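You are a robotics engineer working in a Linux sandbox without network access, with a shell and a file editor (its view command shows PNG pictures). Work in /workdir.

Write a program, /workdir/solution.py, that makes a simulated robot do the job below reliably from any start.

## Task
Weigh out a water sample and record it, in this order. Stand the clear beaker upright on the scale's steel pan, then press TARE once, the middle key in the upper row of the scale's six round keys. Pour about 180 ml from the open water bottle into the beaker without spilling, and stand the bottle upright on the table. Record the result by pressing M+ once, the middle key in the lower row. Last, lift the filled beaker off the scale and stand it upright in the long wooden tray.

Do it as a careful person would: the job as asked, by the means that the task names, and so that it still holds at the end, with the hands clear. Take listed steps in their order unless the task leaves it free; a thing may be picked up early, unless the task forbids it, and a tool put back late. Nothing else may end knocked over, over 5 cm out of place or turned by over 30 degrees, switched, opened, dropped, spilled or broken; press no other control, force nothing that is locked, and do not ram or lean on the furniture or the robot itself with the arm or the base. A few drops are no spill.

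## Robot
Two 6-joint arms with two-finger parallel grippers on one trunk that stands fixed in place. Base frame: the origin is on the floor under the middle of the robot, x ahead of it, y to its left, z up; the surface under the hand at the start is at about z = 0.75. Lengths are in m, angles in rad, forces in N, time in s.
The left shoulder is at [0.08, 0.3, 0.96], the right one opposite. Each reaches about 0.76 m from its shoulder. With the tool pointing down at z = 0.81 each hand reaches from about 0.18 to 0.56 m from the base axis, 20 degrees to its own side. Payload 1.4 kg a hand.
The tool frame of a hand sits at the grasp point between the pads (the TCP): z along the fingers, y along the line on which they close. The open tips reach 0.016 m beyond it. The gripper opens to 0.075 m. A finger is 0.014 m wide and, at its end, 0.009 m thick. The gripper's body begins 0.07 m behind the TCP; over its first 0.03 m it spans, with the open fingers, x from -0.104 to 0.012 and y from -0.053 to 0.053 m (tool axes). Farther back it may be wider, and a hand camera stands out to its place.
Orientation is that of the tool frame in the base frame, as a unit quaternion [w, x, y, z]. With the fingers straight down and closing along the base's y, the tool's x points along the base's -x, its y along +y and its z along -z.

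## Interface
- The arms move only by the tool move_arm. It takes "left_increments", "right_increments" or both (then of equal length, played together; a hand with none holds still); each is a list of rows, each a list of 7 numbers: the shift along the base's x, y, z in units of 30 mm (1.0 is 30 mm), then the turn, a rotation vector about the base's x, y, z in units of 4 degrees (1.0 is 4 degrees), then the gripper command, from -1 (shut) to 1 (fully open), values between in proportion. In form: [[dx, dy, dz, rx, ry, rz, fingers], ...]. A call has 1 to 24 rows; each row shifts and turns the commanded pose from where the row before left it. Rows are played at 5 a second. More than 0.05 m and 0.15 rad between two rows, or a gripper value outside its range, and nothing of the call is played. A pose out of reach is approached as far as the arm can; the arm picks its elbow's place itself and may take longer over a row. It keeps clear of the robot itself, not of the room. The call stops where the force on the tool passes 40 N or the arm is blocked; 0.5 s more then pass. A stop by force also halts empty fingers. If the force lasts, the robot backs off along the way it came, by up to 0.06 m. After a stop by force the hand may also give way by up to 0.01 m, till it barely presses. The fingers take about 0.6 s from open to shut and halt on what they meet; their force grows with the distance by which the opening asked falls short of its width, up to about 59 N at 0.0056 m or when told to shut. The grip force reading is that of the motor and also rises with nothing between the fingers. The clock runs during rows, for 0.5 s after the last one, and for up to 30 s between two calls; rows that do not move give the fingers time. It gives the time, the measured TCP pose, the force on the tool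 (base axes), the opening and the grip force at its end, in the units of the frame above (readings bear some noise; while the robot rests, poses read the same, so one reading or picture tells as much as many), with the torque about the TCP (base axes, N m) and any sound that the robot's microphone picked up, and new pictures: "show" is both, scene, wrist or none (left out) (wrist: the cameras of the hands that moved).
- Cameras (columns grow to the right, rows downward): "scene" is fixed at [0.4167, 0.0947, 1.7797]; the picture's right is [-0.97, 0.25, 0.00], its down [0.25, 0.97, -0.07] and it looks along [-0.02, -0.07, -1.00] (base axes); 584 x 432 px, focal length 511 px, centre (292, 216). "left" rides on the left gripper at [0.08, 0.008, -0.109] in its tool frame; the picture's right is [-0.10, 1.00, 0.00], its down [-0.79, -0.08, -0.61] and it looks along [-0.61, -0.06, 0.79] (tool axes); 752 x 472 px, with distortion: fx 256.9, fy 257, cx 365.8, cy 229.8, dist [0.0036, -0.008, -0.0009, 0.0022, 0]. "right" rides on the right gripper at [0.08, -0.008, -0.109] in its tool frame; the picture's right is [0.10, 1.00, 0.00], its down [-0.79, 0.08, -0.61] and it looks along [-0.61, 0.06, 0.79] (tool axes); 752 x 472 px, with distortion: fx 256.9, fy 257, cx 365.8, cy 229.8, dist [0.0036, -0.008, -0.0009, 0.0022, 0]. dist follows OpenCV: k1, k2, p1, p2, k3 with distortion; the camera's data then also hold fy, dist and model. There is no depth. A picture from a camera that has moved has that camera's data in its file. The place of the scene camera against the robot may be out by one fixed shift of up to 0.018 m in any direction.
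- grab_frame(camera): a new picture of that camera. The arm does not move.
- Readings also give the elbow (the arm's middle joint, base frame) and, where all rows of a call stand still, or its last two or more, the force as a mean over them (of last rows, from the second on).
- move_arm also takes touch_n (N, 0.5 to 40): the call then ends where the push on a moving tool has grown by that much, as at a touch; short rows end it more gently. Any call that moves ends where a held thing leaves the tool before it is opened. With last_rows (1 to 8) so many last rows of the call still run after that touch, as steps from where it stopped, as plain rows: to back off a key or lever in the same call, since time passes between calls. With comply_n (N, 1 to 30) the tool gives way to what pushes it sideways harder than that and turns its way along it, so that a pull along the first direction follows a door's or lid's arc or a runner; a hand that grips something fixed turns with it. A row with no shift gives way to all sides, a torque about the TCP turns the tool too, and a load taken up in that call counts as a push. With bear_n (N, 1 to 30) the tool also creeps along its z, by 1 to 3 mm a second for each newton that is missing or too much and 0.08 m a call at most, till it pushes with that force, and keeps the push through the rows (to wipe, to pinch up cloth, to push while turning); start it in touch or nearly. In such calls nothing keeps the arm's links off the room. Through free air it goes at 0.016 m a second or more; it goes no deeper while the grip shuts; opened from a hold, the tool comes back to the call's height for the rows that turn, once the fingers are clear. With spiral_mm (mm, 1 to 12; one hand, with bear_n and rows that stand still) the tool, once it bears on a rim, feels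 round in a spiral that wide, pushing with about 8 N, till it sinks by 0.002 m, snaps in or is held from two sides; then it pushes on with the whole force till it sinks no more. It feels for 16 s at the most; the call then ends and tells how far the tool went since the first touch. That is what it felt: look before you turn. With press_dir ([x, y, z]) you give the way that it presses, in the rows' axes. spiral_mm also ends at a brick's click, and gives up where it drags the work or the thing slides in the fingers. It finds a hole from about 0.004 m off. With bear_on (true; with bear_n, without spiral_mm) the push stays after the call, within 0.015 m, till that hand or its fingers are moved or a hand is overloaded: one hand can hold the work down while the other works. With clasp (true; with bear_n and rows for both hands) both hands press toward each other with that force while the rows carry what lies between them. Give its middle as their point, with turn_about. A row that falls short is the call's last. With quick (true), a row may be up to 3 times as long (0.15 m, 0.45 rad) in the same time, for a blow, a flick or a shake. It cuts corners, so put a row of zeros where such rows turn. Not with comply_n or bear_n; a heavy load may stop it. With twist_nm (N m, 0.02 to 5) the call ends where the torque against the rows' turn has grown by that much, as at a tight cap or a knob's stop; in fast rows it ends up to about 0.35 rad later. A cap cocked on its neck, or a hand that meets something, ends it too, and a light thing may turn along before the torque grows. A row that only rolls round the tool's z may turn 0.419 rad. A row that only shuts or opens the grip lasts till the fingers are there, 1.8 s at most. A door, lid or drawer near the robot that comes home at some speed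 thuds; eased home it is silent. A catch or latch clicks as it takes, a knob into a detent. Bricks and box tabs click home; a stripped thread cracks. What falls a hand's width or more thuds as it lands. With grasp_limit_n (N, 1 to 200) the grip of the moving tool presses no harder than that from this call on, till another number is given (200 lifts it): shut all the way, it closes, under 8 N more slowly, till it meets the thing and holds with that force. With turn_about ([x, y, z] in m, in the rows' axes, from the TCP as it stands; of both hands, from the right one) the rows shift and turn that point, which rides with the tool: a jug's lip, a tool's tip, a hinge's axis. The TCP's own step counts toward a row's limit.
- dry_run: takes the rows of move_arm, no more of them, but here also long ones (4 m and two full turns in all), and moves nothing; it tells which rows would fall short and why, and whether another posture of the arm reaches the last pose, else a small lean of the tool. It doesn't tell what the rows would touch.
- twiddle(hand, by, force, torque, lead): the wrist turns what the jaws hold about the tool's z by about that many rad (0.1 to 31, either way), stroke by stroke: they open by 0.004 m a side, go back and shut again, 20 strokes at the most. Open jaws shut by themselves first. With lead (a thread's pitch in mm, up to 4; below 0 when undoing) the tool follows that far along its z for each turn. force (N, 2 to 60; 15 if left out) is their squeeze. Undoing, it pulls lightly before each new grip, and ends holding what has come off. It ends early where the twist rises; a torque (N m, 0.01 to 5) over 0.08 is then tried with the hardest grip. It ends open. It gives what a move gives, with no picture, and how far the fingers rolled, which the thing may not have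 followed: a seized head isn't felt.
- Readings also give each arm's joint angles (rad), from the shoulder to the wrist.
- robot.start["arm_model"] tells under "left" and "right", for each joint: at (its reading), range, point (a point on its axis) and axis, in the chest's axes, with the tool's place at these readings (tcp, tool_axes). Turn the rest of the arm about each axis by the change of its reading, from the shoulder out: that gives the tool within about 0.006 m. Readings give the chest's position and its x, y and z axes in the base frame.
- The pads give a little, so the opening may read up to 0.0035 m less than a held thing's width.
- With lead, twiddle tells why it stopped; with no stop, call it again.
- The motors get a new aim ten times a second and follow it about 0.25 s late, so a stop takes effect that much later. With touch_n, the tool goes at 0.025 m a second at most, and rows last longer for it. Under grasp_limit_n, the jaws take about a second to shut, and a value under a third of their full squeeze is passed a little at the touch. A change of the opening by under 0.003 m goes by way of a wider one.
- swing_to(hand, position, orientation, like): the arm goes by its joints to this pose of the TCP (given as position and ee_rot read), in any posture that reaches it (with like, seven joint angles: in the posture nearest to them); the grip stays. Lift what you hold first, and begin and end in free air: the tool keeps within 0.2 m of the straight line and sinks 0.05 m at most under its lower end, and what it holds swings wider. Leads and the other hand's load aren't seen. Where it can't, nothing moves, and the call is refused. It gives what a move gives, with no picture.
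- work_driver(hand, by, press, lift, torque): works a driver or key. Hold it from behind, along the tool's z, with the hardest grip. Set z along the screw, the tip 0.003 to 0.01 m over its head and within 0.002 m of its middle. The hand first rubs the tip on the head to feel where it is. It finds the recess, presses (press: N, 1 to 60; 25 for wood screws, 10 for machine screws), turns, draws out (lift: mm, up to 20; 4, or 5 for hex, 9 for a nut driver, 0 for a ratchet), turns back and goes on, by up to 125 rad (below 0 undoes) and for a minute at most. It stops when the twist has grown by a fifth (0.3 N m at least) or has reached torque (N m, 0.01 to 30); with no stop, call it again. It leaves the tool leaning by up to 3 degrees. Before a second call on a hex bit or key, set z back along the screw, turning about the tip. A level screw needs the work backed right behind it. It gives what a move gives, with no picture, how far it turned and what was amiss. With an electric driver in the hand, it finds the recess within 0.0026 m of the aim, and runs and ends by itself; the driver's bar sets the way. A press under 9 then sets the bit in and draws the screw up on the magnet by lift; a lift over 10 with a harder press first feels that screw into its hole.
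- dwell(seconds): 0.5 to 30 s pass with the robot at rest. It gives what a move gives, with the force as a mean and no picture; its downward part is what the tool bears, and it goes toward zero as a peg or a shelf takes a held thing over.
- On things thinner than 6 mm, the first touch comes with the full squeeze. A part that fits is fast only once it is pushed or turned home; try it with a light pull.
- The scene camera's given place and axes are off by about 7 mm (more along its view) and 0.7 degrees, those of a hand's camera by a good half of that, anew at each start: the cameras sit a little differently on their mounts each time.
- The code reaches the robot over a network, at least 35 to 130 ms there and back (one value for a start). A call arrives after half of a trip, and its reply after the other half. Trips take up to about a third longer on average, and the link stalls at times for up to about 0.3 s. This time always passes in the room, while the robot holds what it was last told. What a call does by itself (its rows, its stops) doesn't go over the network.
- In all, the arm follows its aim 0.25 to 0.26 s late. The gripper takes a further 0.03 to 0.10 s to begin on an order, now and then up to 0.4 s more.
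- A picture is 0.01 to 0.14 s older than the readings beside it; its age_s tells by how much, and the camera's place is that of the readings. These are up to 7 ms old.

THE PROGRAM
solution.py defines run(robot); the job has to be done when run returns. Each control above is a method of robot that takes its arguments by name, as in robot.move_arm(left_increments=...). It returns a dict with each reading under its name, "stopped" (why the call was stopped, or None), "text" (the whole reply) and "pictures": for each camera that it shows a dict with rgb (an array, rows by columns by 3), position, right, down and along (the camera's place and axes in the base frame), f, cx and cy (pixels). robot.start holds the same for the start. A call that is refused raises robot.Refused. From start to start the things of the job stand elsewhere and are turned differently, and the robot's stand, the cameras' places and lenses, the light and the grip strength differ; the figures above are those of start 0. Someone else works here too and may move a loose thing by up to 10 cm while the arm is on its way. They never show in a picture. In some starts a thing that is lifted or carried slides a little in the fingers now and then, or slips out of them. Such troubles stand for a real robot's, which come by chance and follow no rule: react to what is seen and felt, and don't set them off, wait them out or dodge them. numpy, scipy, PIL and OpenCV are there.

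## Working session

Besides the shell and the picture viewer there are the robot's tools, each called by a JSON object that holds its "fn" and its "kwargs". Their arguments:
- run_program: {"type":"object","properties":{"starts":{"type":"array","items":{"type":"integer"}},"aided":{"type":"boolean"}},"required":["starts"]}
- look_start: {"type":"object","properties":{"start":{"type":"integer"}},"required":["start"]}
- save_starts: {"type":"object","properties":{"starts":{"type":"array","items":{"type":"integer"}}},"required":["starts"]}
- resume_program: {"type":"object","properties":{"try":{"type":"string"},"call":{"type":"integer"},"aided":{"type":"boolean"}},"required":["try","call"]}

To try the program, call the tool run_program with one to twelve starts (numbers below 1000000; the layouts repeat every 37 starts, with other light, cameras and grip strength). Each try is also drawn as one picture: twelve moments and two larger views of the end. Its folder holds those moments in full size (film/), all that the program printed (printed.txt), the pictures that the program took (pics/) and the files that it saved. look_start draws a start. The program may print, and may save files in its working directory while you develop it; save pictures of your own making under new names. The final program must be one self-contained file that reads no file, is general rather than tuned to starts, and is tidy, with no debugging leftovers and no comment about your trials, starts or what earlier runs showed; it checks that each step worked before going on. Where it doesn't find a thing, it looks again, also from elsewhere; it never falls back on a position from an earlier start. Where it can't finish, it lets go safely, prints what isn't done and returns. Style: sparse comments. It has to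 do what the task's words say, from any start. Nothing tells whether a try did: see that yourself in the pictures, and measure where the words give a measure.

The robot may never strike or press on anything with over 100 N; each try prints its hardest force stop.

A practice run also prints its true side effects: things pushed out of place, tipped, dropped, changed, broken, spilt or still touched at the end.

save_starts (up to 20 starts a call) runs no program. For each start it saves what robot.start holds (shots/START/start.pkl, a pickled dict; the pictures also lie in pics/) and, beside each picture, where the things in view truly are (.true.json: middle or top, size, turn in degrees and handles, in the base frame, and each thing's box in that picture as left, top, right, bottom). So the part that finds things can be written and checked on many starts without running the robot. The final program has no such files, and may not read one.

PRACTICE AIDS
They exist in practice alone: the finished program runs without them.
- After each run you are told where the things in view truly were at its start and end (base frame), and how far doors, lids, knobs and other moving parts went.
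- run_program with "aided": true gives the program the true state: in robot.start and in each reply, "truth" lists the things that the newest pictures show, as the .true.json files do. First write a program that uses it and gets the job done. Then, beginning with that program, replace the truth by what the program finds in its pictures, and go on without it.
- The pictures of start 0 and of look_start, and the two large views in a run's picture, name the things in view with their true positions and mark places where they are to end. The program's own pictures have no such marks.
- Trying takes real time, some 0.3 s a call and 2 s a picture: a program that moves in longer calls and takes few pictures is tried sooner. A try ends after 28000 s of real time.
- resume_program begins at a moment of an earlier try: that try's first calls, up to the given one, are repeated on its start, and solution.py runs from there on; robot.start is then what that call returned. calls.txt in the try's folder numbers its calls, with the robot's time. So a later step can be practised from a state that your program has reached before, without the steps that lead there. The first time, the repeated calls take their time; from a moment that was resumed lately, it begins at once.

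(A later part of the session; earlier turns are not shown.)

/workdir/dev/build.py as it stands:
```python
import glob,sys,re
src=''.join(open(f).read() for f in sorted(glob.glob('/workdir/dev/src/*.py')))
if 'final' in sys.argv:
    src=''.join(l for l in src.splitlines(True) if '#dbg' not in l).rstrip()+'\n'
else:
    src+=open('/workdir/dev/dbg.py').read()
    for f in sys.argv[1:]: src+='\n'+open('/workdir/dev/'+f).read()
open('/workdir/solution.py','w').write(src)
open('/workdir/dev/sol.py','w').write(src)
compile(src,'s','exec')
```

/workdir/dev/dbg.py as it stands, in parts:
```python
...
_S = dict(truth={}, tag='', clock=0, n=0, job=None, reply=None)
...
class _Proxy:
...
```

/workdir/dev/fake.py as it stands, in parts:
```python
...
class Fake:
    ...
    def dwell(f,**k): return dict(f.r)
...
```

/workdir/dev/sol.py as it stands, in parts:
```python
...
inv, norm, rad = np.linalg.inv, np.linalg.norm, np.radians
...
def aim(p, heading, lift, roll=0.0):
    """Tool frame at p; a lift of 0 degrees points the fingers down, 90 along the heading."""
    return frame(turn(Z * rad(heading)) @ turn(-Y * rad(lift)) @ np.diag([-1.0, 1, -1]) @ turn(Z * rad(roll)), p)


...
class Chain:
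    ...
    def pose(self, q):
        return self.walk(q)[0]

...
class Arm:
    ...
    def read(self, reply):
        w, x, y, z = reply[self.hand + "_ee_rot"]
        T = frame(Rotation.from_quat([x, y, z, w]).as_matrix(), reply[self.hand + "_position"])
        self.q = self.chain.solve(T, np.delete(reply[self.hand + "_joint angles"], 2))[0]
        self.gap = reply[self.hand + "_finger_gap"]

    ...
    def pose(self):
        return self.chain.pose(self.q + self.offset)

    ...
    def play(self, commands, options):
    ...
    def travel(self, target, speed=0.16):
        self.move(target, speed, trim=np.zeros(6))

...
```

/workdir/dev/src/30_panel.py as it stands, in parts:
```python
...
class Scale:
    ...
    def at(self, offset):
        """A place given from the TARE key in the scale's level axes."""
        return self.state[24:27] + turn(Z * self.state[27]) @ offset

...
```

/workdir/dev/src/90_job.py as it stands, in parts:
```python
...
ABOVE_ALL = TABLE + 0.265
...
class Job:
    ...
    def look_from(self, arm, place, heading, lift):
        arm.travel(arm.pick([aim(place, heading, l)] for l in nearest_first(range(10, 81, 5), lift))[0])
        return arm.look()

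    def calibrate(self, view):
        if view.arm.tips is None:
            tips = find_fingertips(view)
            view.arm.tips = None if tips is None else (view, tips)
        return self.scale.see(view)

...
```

View /workdir/pics/a.png

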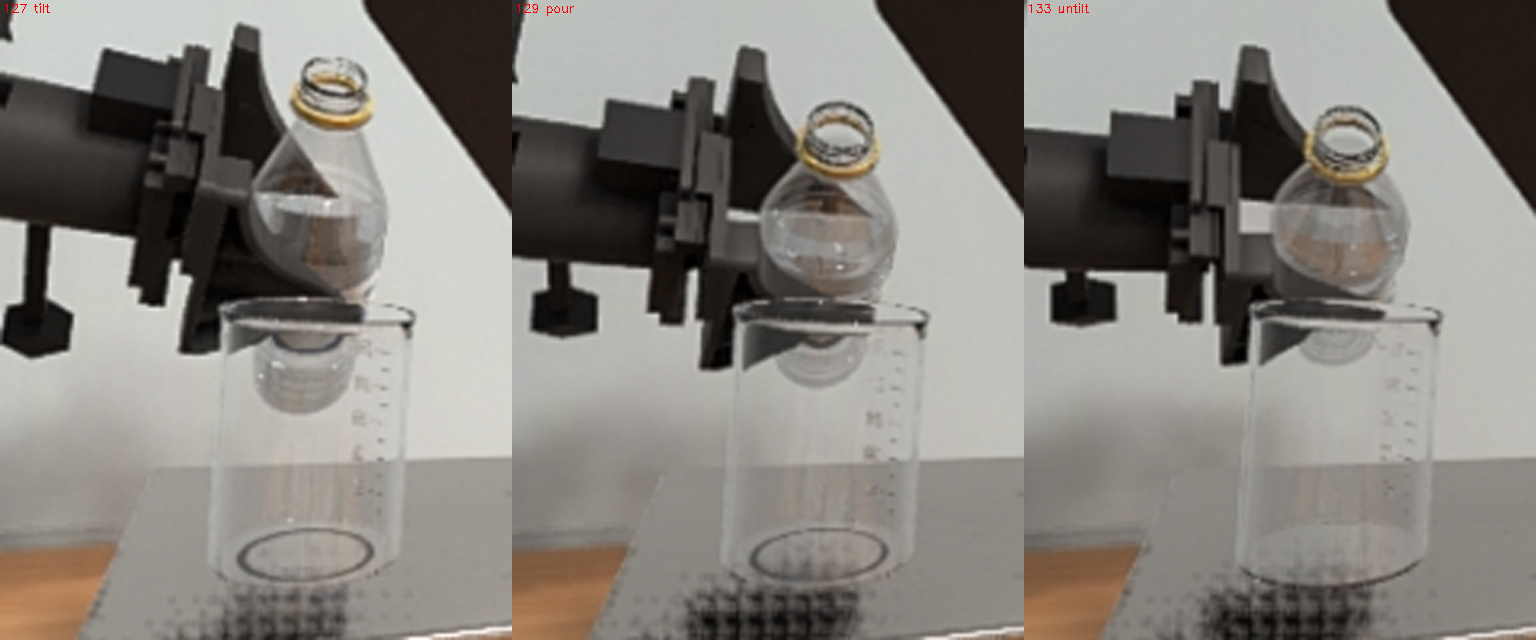

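```bash
cd /workdir; grep -n -E 'click|tip ' runs/007_start0/out.txt | sed -E 's/ F \[[^]]*\]//; s/ +/ /g' | cut -c1-140 | head -30; grep -m1 'out of reach' runs/010_start33/out.txt | cut -c100-500
cat > dev/e7.py <<'EOF'
def run(robot):
    robot=_Proxy(robot);j=Job(robot);R=j.right;S=j.scale
    R.travel(aim((*R.pose[:2, 3], ABOVE_ALL), 0, 20))
    j.calibrate(j.look_from(R,(.45,-.2,ABOVE_ALL),50,35))
    j.look_from(R,(.5,-.15,ABOVE_ALL),50,35)
    R.travel(aim(S.at((0,-.07,.2)),60,58,-10))
    rec=[]
    def go(d,rest=0):
        R.play([R.command+rad(d)]*(1+rest),{})
        rec.append((_S['clock'],R.command.copy(),R.q.copy()))
    def wait(t):
        R.read(robot.dwell(seconds=t));rec.append((_S['clock'],R.command.copy(),R.q.copy()))
    s=np.array([.15,.25,.25,.2,.2,.2])
    wait(.5);wait(3)
    for sign,n in((1,9),(-1,14),(1,10)):
        for k in range(n): go(sign*s)
        wait(2)
    for a in(-4,4,-6,6,-8,8,-3,-3,3,3): go(a*s);wait(1)
    _pickle.dump(rec,open('rec.pkl','wb'))
EOF
cd dev; python build.py e7.py
```

```text
90:[83 118s] tip [ 0.6 1.7 25.4] -0.0
97:[88 123s] tip [-1.2 -0.6 12.4] -0.0
104:[93 129s] tip [-0.3 0.6 4.3] -0.0
111:[98 133s] tip [ 0.6 -0.2 4.2] -0.0
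112:[99 136s] r 4 at [641 35 835] err [0.9 0.1 0.3] [ 0.2 -0.5 -0.3] gap 0.0 heard: click
118:[103 138s] tip [-0.6 0.1 3.6] 0.0003
122:[105 140s] tip [-0.8 -0.7 2.8] 0.0002
123:[106 142s] r 3 at [640 36 834] err [-0.5 0.2 2.5] [ 0.3 -0. -0.3] gap 0.0 heard: click
127:[107 142s] tip [-0.8 -0.8 2.3] 0.0007
132:[109 144s] tip [-0.8 -0.8 2.3] 0.0007
137:[111 146s] tip [-0.8 -0.8 2.3] 0.0007
142:[113 148s] tip [-0.8 -0.8 2.2] 0.0008
147:[115 149s] tip [-0.8 -0.8 2.2] 0.0008
152:[117 151s] tip [-0.8 -0.8 2.2] 0.0007
157:[119 153s] tip [-0.8 -0.8 2.2] 0.0008
162:[121 155s] tip [-0.8 -0.8 2.2] 0.0008
166:[123 157s] tip [-5.7 -5.8 3. ] -0.0
170:[125 160s] tip [-14.5 -6.8 90.9] -0.0
4.3] left hand out of reach, approached as far as the arm can: row 2 (row 2: the arm would meet the robot's body; short by 0.006 m and 0.035 rad)
```

{"fn": "run_program", "kwargs": {"starts": [0,15,33], "aided": true}}

```text
start 0: the program ran to its end; ended at 75 s after 64 calls; force stops 0; side effects: none; picture: runs/011_start0/film.png
truly, at the start (base frame, m): lab beaker middle [0.518, -0.06, 0.797], turned 116.0 degrees; weighing surface top [0.588, 0.177, 0.857], turned 0.0 degrees; tare key middle [0.65, 0.047, 0.821], slid to -0.0 (shut 0.0, open 0.001); water bottle middle [0.397, 0.014, 0.856], turned 96.0 degrees; work table top [0.807, -0.2, 0.75], turned 0.0 degrees; memory plus key middle [0.645, 0.032, 0.809], slid to -0.0 (shut 0.0, open 0.001); weight tray top [0.54, -0.21, 0.756], turned 0.0 degrees; steel weighing bowl middle [0.45, -0.35, 0.774], turned 0.0 degrees; scale power switch middle [0.47, 0.141, 0.805], turned to 12.0 degrees (shut -12.0, open 12.0); wooden weight tray middle [0.54, -0.21, 0.758], turned 0.0 degrees; steel scale pan middle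 [0.588, 0.177, 0.851], turned 0.0 degrees; bench scale middle [0.588, 0.151, 0.802], turned 0.0 degrees; ballast tub middle [0.528, -0.512, 0.793], turned 28.0 degrees; nut middle [0.703, -0.337, 0.758], turned 13.0 degrees; nut middle [0.713, -0.351, 0.758], turned 31.0 degrees; soup spoon middle [0.625, -0.55, 0.759], turned 79.0 degrees
truly, at the end (base frame, m): lab beaker middle [0.518, -0.06, 0.797], turned 116.0 degrees; weighing surface top [0.588, 0.177, 0.857], turned 0.0 degrees; tare key middle [0.65, 0.047, 0.821], slid to -0.0 (shut 0.0, open 0.001); water bottle middle [0.397, 0.014, 0.856], turned 96.0 degrees; work table top [0.807, -0.2, 0.75], turned 0.0 degrees; memory plus key middle [0.645, 0.032, 0.809], slid to -0.0 (shut 0.0, open 0.001); weight tray top [0.54, -0.21, 0.756], turned 0.0 degrees; zero key middle [0.632, 0.047, 0.821], slid to -0.0 (shut 0.0, open 0.001); unit key middle [0.668, 0.047, 0.821], slid to -0.0 (shut 0.0, open 0.001); pieces key middle [0.627, 0.032, 0.809], slid to -0.0 (shut 0.0, open 0.001); cal key middle [0.663, 0.032, 0.809], slid to -0.0 (shut 0.0, open 0.001); scale power switch middle [0.47, 0.141, 0.805], turned to 12.0 degrees (shut -12.0, open 12.0); steel scale pan middle [0.588, 0.177, 0.851], turned 0.0 degrees; bench scale middle [0.588, 0.151, 0.802], turned 0.0 degrees; wooden weight tray middle [0.54, -0.21, 0.758], turned 0.0 degrees; weight case lid middle [0.85, -0.21, 0.8], turned to -0.0 degrees (shut 0.0, open 105.0)
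truly, parts that move: tare key slides from 0 (shut) to 1 (open) mm: -0 at the start, -0 to -0 on the way, -0 at the end; memory plus key slides from 0 (shut) to 1 (open) mm: -0 at the start, -0 to -0 on the way, -0 at the end; scale power switch turns from -12 (shut) to 12 (open) degrees: 12 at the start, 12 to 12 on the way, 12 at the end; zero key slides from 0 (shut) to 1 (open) mm: -0 at the start, -0 to -0 on the way, -0 at the end; pieces key slides from 0 (shut) to 1 (open) mm: -0 at the start, -0 to -0 on the way, -0 at the end; unit key slides from 0 (shut) to 1 (open) mm: -0 at the start, -0 to -0 on the way, -0 at the end; cal key slides from 0 (shut) to 1 (open) mm: -0 at the start, -0 to -0 on the way, -0 at the end; weight case lid turns from 0 (shut) to 105 (open) degrees: -0 at the start, -0 to -0 on the way, -0 at the end

start 15: the program ran to its end; ended at 76 s after 65 calls; force stops 0; side effects: none; picture: runs/011_start15/film.png
truly, at the start (base frame, m): lab beaker middle [0.706, -0.011, 0.797], turned 32.0 degrees; weighing surface top [0.638, 0.227, 0.857], turned 0.0 degrees; tare key middle [0.7, 0.097, 0.821], slid to -0.0 (shut 0.0, open 0.001); water bottle middle [0.435, 0.111, 0.856], turned 76.0 degrees; memory plus key middle [0.695, 0.082, 0.809], slid to -0.0 (shut 0.0, open 0.001); weight tray top [0.59, -0.16, 0.756], turned 0.0 degrees; steel weighing bowl middle [0.5, -0.3, 0.774], turned 0.0 degrees; scale power switch middle [0.52, 0.191, 0.805], turned to 12.0 degrees (shut -12.0, open 12.0); steel scale pan middle [0.638, 0.227, 0.851], turned 0.0 degrees; ballast tub middle [0.578, -0.462, 0.793], turned 28.0 degrees; wooden weight tray middle [0.59, -0.16, 0.758], turned 0.0 degrees; bench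 scale middle [0.638, 0.201, 0.802], turned 0.0 degrees; soup spoon middle [0.675, -0.5, 0.759], turned 79.0 degrees; zero key middle [0.682, 0.097, 0.821], slid to -0.0 (shut 0.0, open 0.001); pieces key middle [0.677, 0.082, 0.809], slid to -0.0 (shut 0.0, open 0.001); nut middle [0.753, -0.287, 0.758], turned 13.0 degrees
truly, at the end (base frame, m): lab beaker middle [0.706, -0.011, 0.797], turned 32.0 degrees; weighing surface top [0.638, 0.227, 0.857], turned 0.0 degrees; water bottle middle [0.435, 0.111, 0.856], turned 76.0 degrees; weight tray top [0.59, -0.16, 0.756], turned 0.0 degrees; scale power switch middle [0.52, 0.191, 0.805], turned to 12.0 degrees (shut -12.0, open 12.0); steel scale pan middle [0.638, 0.227, 0.851], turned 0.0 degrees; steel weighing bowl middle [0.5, -0.3, 0.774], turned 0.0 degrees; bench scale middle [0.638, 0.201, 0.802], turned 0.0 degrees; wooden weight tray middle [0.59, -0.16, 0.758], turned 0.0 degrees; ballast tub middle [0.578, -0.462, 0.793], turned 28.0 degrees
truly, parts that move: tare key slides from 0 (shut) to 1 (open) mm: -0 at the start, -0 to -0 on the way, -0 at the end; memory plus key slides from 0 (shut) to 1 (open) mm: -0 at the start, -0 to -0 on the way, -0 at the end; scale power switch turns from -12 (shut) to 12 (open) degrees: 12 at the start, 12 to 12 on the way, 12 at the end; zero key slides from 0 (shut) to 1 (open) mm: -0 at the start, -0 to -0 on the way, -0 at the end; pieces key slides from 0 (shut) to 1 (open) mm: -0 at the start, -0 to -0 on the way, -0 at the end; unit key slides from 0 (shut) to 1 (open) mm: -0 at the start, -0 to -0 on the way, -0 at the end; cal key slides from 0 (shut) to 1 (open) mm: -0 at the start, -0 to -0 on the way, -0 at the end

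start 33: the program crashed; ended at 26 s after 19 calls; force stops 1, the hardest at 40 N; side effects: none; picture: runs/011_start33/film.png
truly, at the start (base frame, m): lab beaker middle [0.722, -0.052, 0.797], turned 17.0 degrees; weighing surface top [0.588, 0.177, 0.857], turned 0.0 degrees; tare key middle [0.65, 0.047, 0.821], slid to -0.0 (shut 0.0, open 0.001); water bottle middle [0.379, -0.084, 0.856], turned -168.0 degrees; work table top [0.807, -0.2, 0.75], turned 0.0 degrees; memory plus key middle [0.645, 0.032, 0.809], slid to -0.0 (shut 0.0, open 0.001); weight tray top [0.599, -0.175, 0.756], turned -90.0 degrees; steel weighing bowl middle [0.45, -0.35, 0.774], turned 0.0 degrees; scale power switch middle [0.47, 0.141, 0.805], turned to 12.0 degrees (shut -12.0, open 12.0); steel scale pan middle [0.588, 0.177, 0.851], turned 0.0 degrees; bench scale middle [0.588, 0.151, 0.802], turned 0.0 degrees; wooden weight tray middle [0.599, -0.175, 0.758], turned -90.0 degrees; ballast tub middle [0.528, -0.512, 0.793], turned 28.0 degrees; nut middle [0.703, -0.337, 0.758], turned 13.0 degrees; nut middle [0.713, -0.351, 0.758], turned 31.0 degrees; soup spoon middle [0.625, -0.55, 0.759], turned 79.0 degrees
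truly, at the end (base frame, m): lab beaker middle [0.722, -0.052, 0.797], turned 17.0 degrees; weighing surface top [0.588, 0.177, 0.857], turned 0.0 degrees; tare key middle [0.65, 0.047, 0.821], slid to -0.0 (shut 0.0, open 0.001); water bottle middle [0.379, -0.084, 0.856], turned -168.0 degrees; work table top [0.807, -0.2, 0.75], turned 0.0 degrees; memory plus key middle [0.645, 0.032, 0.809], slid to -0.0 (shut 0.0, open 0.001); weight tray top [0.599, -0.175, 0.756], turned -90.0 degrees; pieces key middle [0.627, 0.032, 0.809], slid to -0.0 (shut 0.0, open 0.001); zero key middle [0.632, 0.047, 0.821], slid to -0.0 (shut 0.0, open 0.001); cal key middle [0.663, 0.032, 0.809], slid to -0.0 (shut 0.0, open 0.001); unit key middle [0.668, 0.047, 0.821], slid to -0.0 (shut 0.0, open 0.001); wooden weight tray middle [0.599, -0.175, 0.758], turned -90.0 degrees; scale power switch middle [0.47, 0.141, 0.805], turned to 12.0 degrees (shut -12.0, open 12.0); bench scale middle [0.588, 0.151, 0.802], turned 0.0 degrees; steel scale pan middle [0.588, 0.177, 0.851], turned 0.0 degrees; steel weighing bowl middle [0.45, -0.35, 0.774], turned 0.0 degrees
truly, parts that move: tare key slides from 0 (shut) to 1 (open) mm: -0 at the start, -0 to -0 on the way, -0 at the end; memory plus key slides from 0 (shut) to 1 (open) mm: -0 at the start, -0 to -0 on the way, -0 at the end; scale power switch turns from -12 (shut) to 12 (open) degrees: 12 at the start, 12 to 12 on the way, 12 at the end; zero key slides from 0 (shut) to 1 (open) mm: -0 at the start, -0 to -0 on the way, -0 at the end; pieces key slides from 0 (shut) to 1 (open) mm: -0 at the start, -0 to -0 on the way, -0 at the end; unit key slides from 0 (shut) to 1 (open) mm: -0 at the start, -0 to -0 on the way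, -0 at the end; cal key slides from 0 (shut) to 1 (open) mm: -0 at the start, -0 to -0 on the way, -0 at the end; weight case lid turns from 0 (shut) to 105 (open) degrees: -0 at the start, -0 to -0 on the way, -0 at the end
Traceback (most recent call last):
  File "solution.py", line 1343, in run
    for k in range(n): go(sign*s)
                       ~~^^^^^^^^
  File "solution.py", line 1336, in go
    R.play([R.command+rad(d)]*(1+rest),{})
    ~~~~~~^^^^^^^^^^^^^^^^^^^^^^^^^^^^^^^^
  File "solution.py", line 208, in play
    raise Setback(f"the {self.hand} arm was stopped: {reply['stopped']}")
<run_path>.Setback: the right arm was stopped: stopped in row 1 (right hand): the force on the tool passed its limit at 40 N (the readings are from after the stop); the commanded pose is now the measured one
```

```bash
cd /workdir; ls; ls runs; wc -l dev/src/*; cat dev/src/10_arm.py
```

```text
dev
mont.py
pics
runs
shots
show.py
solution.py
start0
tab.py
003_start0
004_start33
004_start35
004_start7
005_start35
006_start35
007_start0
008_start0
009_start0
009_start15
009_start33
010_start0
010_start33
011_start0
011_start15
011_start33
  273 dev/src/10_arm.py
   93 dev/src/20_view.py
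  201 dev/src/30_panel.py
   31 dev/src/40_display.py
  157 dev/src/50_things.py
  455 dev/src/90_job.py
 1210 total
"""Weighs out a water sample on the bench scale and stands it in the wooden tray.

The right hand moves the beaker, presses the keys and reads the display; the left hand pours.
Both arms are calibrated on the scale's printed panel, and all things are found with the hand cameras.
"""
import cv2
import numpy as np
from scipy.spatial.transform import Rotation

X, Y, Z = np.eye(3)
TABLE = 0.75
BODY_FRONT, BODY_TOP = 0.205, 0.88
inv, norm, rad = np.linalg.inv, np.linalg.norm, np.radians


class Failed(Exception):
    """A step that could not be finished."""


class Setback(Failed):
    """A mishap after which the step can be begun again."""


def turn(vector):
    return cv2.Rodrigues(np.asarray(vector, float))[0]


def turn_vector(R):
    return Rotation.from_matrix(R).as_rotvec()


def frame(R, p):
    T = np.eye(4)
    T[:3, :3], T[:3, 3] = R, p
    return T


def shifted(T, by):
    return frame(T[:3, :3], T[:3, 3] + by)


def apply(T, points):
    return np.asarray(points) @ T[:3, :3].T + T[:3, 3]


def apart(A, B):
    """Shift and turn that lead from frame A to frame B."""
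    return np.r_[B[:3, 3] - A[:3, 3], turn_vector(B[:3, :3] @ A[:3, :3].T)]


def level(heading):
    return np.array([np.cos(rad(heading)), np.sin(rad(heading)), 0.0])


def bearing(vector):
    return np.degrees(np.arctan2(vector[1], vector[0]))


def aim(p, heading, lift, roll=0.0):
    """Tool frame at p; a lift of 0 degrees points the fingers down, 90 along the heading."""
    return frame(turn(Z * rad(heading)) @ turn(-Y * rad(lift)) @ np.diag([-1.0, 1, -1]) @ turn(Z * rad(roll)), p)


def eased(rows):
    s = np.arange(1, rows + 1) / rows
    return s * s * (3 - 2 * s)


class Chain:
    """Kinematics of one arm."""

    def __init__(self, model, chest):
        used = [i for i, axis in enumerate(model["axis"]) if any(axis)]
        self.home = np.array(model["at"])[used]
        self.low, self.high = np.array(model["range"])[used].T
        self.points = np.array(model["point"])[used] + chest
        self.axes = np.array(model["axis"])[used]
        self.axes /= norm(self.axes, axis=1)[:, None]
        self.tool = frame(Rotation.from_matrix(np.array(model["tool_axes"]).T).as_matrix(), np.add(model["tcp"], chest))
        upper, fore = np.diff(self.points[1:4], axis=0)
        straight = self.home[2] - np.arccos(upper @ fore / norm(upper) / norm(fore))
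        self.low[2] = straight + 0.12

    def walk(self, q):
        R, p, points, axes = np.eye(3), np.zeros(3), [], []
        for point, axis, angle in zip(self.points, self.axes, q - self.home):
            points.append(R @ point + p)
            axes.append(R @ axis)
            R = R @ turn(axis * angle)
            p = points[-1] - R @ point
        return frame(R, p) @ self.tool, np.array(points), np.array(axes)

    def pose(self, q):
        return self.walk(q)[0]

    def jacobian(self, q, point=(0, 0, 0)):
        T, points, axes = self.walk(q)
        return np.r_[np.cross(axes, apply(T, point) - points).T, axes.T]

    def solve(self, target, q, offset=0.0):
        """Joint angles near q for a tool frame, and how far they miss it."""
        weight = np.array([1, 1, 1, 0.2, 0.2, 0.2])
        for _ in range(30):
            T, points, axes = self.walk(q + offset)
            error = apart(T, target) * weight
            if norm(error) < 3e-5:
                break
            J = np.r_[np.cross(axes, T[:3, 3] - points).T, axes.T] * weight[:, None]
            pull = J.T @ error
            J[:, ((q <= self.low) & (pull < 0)) | ((q >= self.high) & (pull > 0))] = 0
            step = J.T @ np.linalg.solve(J @ J.T + 1e-5 * np.eye(6), error)
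            q = np.clip(q + step * min(1, 0.4 / (np.abs(step).max() + 1e-9)), self.low, self.high)
            if np.abs(step).max() < 1e-5:
                break
        return q, norm(error)


class Arm:
    """Moves one arm in true coordinates, making up for its soft joints, their friction and the load."""

    STIFFNESS = np.array([80, 80, 80, 10, 10, 10.0])
    FRICTION = rad([0.2, 0.6, 0.45, 0.3, 0.35, 0.25])

    def __init__(self, robot, hand):
        self.robot, self.hand = robot, hand
        self.chain = Chain(robot.start["arm_model"][hand], robot.start["chest position"])
        self.shoulder = self.chain.points[0]
        self.q = self.chain.home
        self.read(robot.start)
        self.goal, self.command = self.q.copy(), self.q.copy()
        self.offset, self.way, self.trim = np.zeros((3, 6))
        self.force, self.point = np.zeros((2, 3))
        self.grip = 1.0
        self.given_mount = inv(self.chain.pose(self.q)) @ camera_frame(robot.start["pictures"][hand])
        self.mount = self.given_mount
        self.tips, self.backdrop = None, []
        self.held, self.clicks = None, 0

    def read(self, reply):
        w, x, y, z = reply[self.hand + "_ee_rot"]
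        T = frame(Rotation.from_quat([x, y, z, w]).as_matrix(), reply[self.hand + "_position"])
        self.q = self.chain.solve(T, np.delete(reply[self.hand + "_joint angles"], 2))[0]
        self.gap = reply[self.hand + "_finger_gap"]

    @property
    def pose(self):
        return self.chain.pose(self.q + self.offset)

    @property
    def planned(self):
        return self.chain.pose(self.goal + self.offset)

    def room(self, target):
        """The least angle that any joint has left at this pose; below 0 where it is out of reach."""
        q, miss = self.chain.solve(target, self.chain.home, self.offset)
        eye = apply(self.chain.pose(q), self.given_mount[:3, 3])
        miss = max(miss, min(BODY_FRONT - eye[0], BODY_TOP - eye[2]))
        return np.minimum(q - self.chain.low, self.chain.high - q).min() if miss < 5e-4 else -10 * miss

    def pick(self, plans, margin=0.12):
        """The first plan, a list of tool frames, that leaves the joints this much room, else the roomiest."""
        tried = []
        for plan in plans:
            tried.append((min(self.room(T) for T in plan), plan))
            if tried[-1][0] >= margin:
                return plan
        room, plan = max(tried, key=lambda t: t[0])
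        note('little room', round(room, 2))  #dbg
        if room < -0.05:
            raise Failed(f"the place is out of the {self.hand} arm's reach")
        return plan

    def sag(self, force):
        return self.chain.jacobian(self.goal, self.point)[:3].T @ force / self.STIFFNESS

    def follow(self, goals, force=None, trim=None, rest=1, **options):
        """Play joint goals, one a row, while the force that the tool exerts goes over to a new value."""
        force = self.force if force is None else np.asarray(force, float)
        trim = self.trim if trim is None else trim
        commands = []
        for s, goal in zip(eased(len(goals)), goals):
            self.way = np.clip(self.way + (goal - self.goal) / rad(0.15), -1, 1)
            self.goal = goal
            command = goal + self.sag(self.force + s * (force - self.force)) + self.way * self.FRICTION
            command += self.trim + s * (trim - self.trim)
            command = np.clip(command, self.chain.low + 0.005, self.chain.high - 0.005)
            last = commands[-1] if commands else self.command
            step = apart(self.chain.pose(last), self.chain.pose(command))
            parts = 1 + int(max(norm(step[:3]) / 0.045, norm(step[3:]) / 0.135))
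            commands += list(np.linspace(last, command, parts + 1)[1:])
        self.force, self.trim = force, trim
        commands += commands[-1:] * rest
        for first in range(0, len(commands), 24):
            self.play(commands[first:first + 24], options)

    def play(self, commands, options):
        poses = [self.chain.pose(q) for q in [self.command] + commands]
        units = np.repeat([0.03, rad(4)], 3)
        rows = [(apart(A, B) / units).tolist() + [self.grip] for A, B in zip(poses, poses[1:])]
        reply = self.robot.move_arm(**{self.hand + "_increments": rows}, **options)
        self.read(reply)
        self.command = commands[-1]
        self.clicks += sum(line.count("click") for line in reply["text"].splitlines() if "heard" in line)
        trace(self, reply, len(rows))  #dbg
        if reply["stopped"]:
            self.goal, self.command = self.q.copy(), self.q.copy()
            self.way, self.trim, self.force = np.zeros(6), np.zeros(6), np.zeros(3)
            raise Setback(f"the {self.hand} arm was stopped: {reply['stopped']}")

    def trace(self, targets, **options):
        """Go through these tool frames, one a row."""
        goals = [self.goal]
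        for target in targets:
            goals.append(self.chain.solve(target, goals[-1], self.offset)[0])
        self.follow(goals[1:], **options)

    def move(self, target, speed=0.1, **options):
        """Go on a straight line."""
        start = self.planned
        step = apart(start, target)
        rows = 2 + int(5 * max(norm(step[:3]), 0.2 * norm(step[3:])) / speed)
        self.trace([frame(turn(s * step[3:]) @ start[:3, :3], start[:3, 3] + s * step[:3]) for s in eased(rows)], **options)

    def travel(self, target, speed=0.16):
        self.move(target, speed, trim=np.zeros(6))

    def settle(self, target=None, point=(0, 0, 0), within=0.002, rounds=3):
        """Correct the joints until a point of the tool has got to its place."""
        target = self.planned if target is None else target
        weight = np.array([1, 1, 1, 0.1, 0.1, 0.1])
        for _ in range(rounds):
            error = np.r_[apply(target, point) - apply(self.pose, point), apart(self.pose, target)[3:]]
            if norm(error[:3]) < within:
                break
            J = self.chain.jacobian(self.q + self.offset, point) * weight[:, None]
            self.nudge(J.T @ np.linalg.solve(J @ J.T + 2e-4 * np.eye(6), error * weight))

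    def point_at(self, place, point, along, within=0.0007, rounds=3):
        """Use the wrist, the finest part of the arm, to bring a point of the tool onto a line through a place."""
        across = np.eye(3) - np.outer(along, along)
        for _ in range(rounds):
            error = across @ (place - apply(self.pose, point))
            if norm(error) < within:
                break
            J = across @ self.chain.jacobian(self.q + self.offset, point)[:3] * [0, 0, 0, 1, 1, 0]
            self.nudge(J.T @ np.linalg.solve(J @ J.T + 1e-3 * np.eye(3), error))

    def nudge(self, step):
        """Turn the joints a little, first taking up what is left of their friction."""
        step = np.clip(step, -0.06, 0.06)
        way = np.clip(step / rad(0.15), -1, 1)
        strain = np.sign(step) * (self.command - self.q - self.sag(self.force))
        slack = way * np.clip(self.FRICTION - strain, 0, 2 * self.FRICTION)
        before, self.way = self.way, np.clip(self.way + 2 * way, -1, 1)
        self.trim = self.trim - (self.way - before) * self.FRICTION
        self.follow([self.goal] * 2, trim=self.trim + step + slack, rest=0)

    def relax(self):
        """Stop pushing and stay where the arm has got to."""
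        self.goal, self.way = self.q.copy(), np.zeros(6)
        self.follow([self.goal] * 3, force=np.zeros(3), trim=np.zeros(6))

    def fingers(self, grip, squeeze=200):
        self.grip = grip
        self.follow([self.goal], rest=4, grasp_limit_n=squeeze)

    def look(self):
        view = View(self, self.robot.grab_frame(camera=self.hand)["pictures"][self.hand])
        if self.gap > 0.073:
            self.backdrop = self.backdrop[-4:] + [view.rgb[..., 1]]
        return view
```

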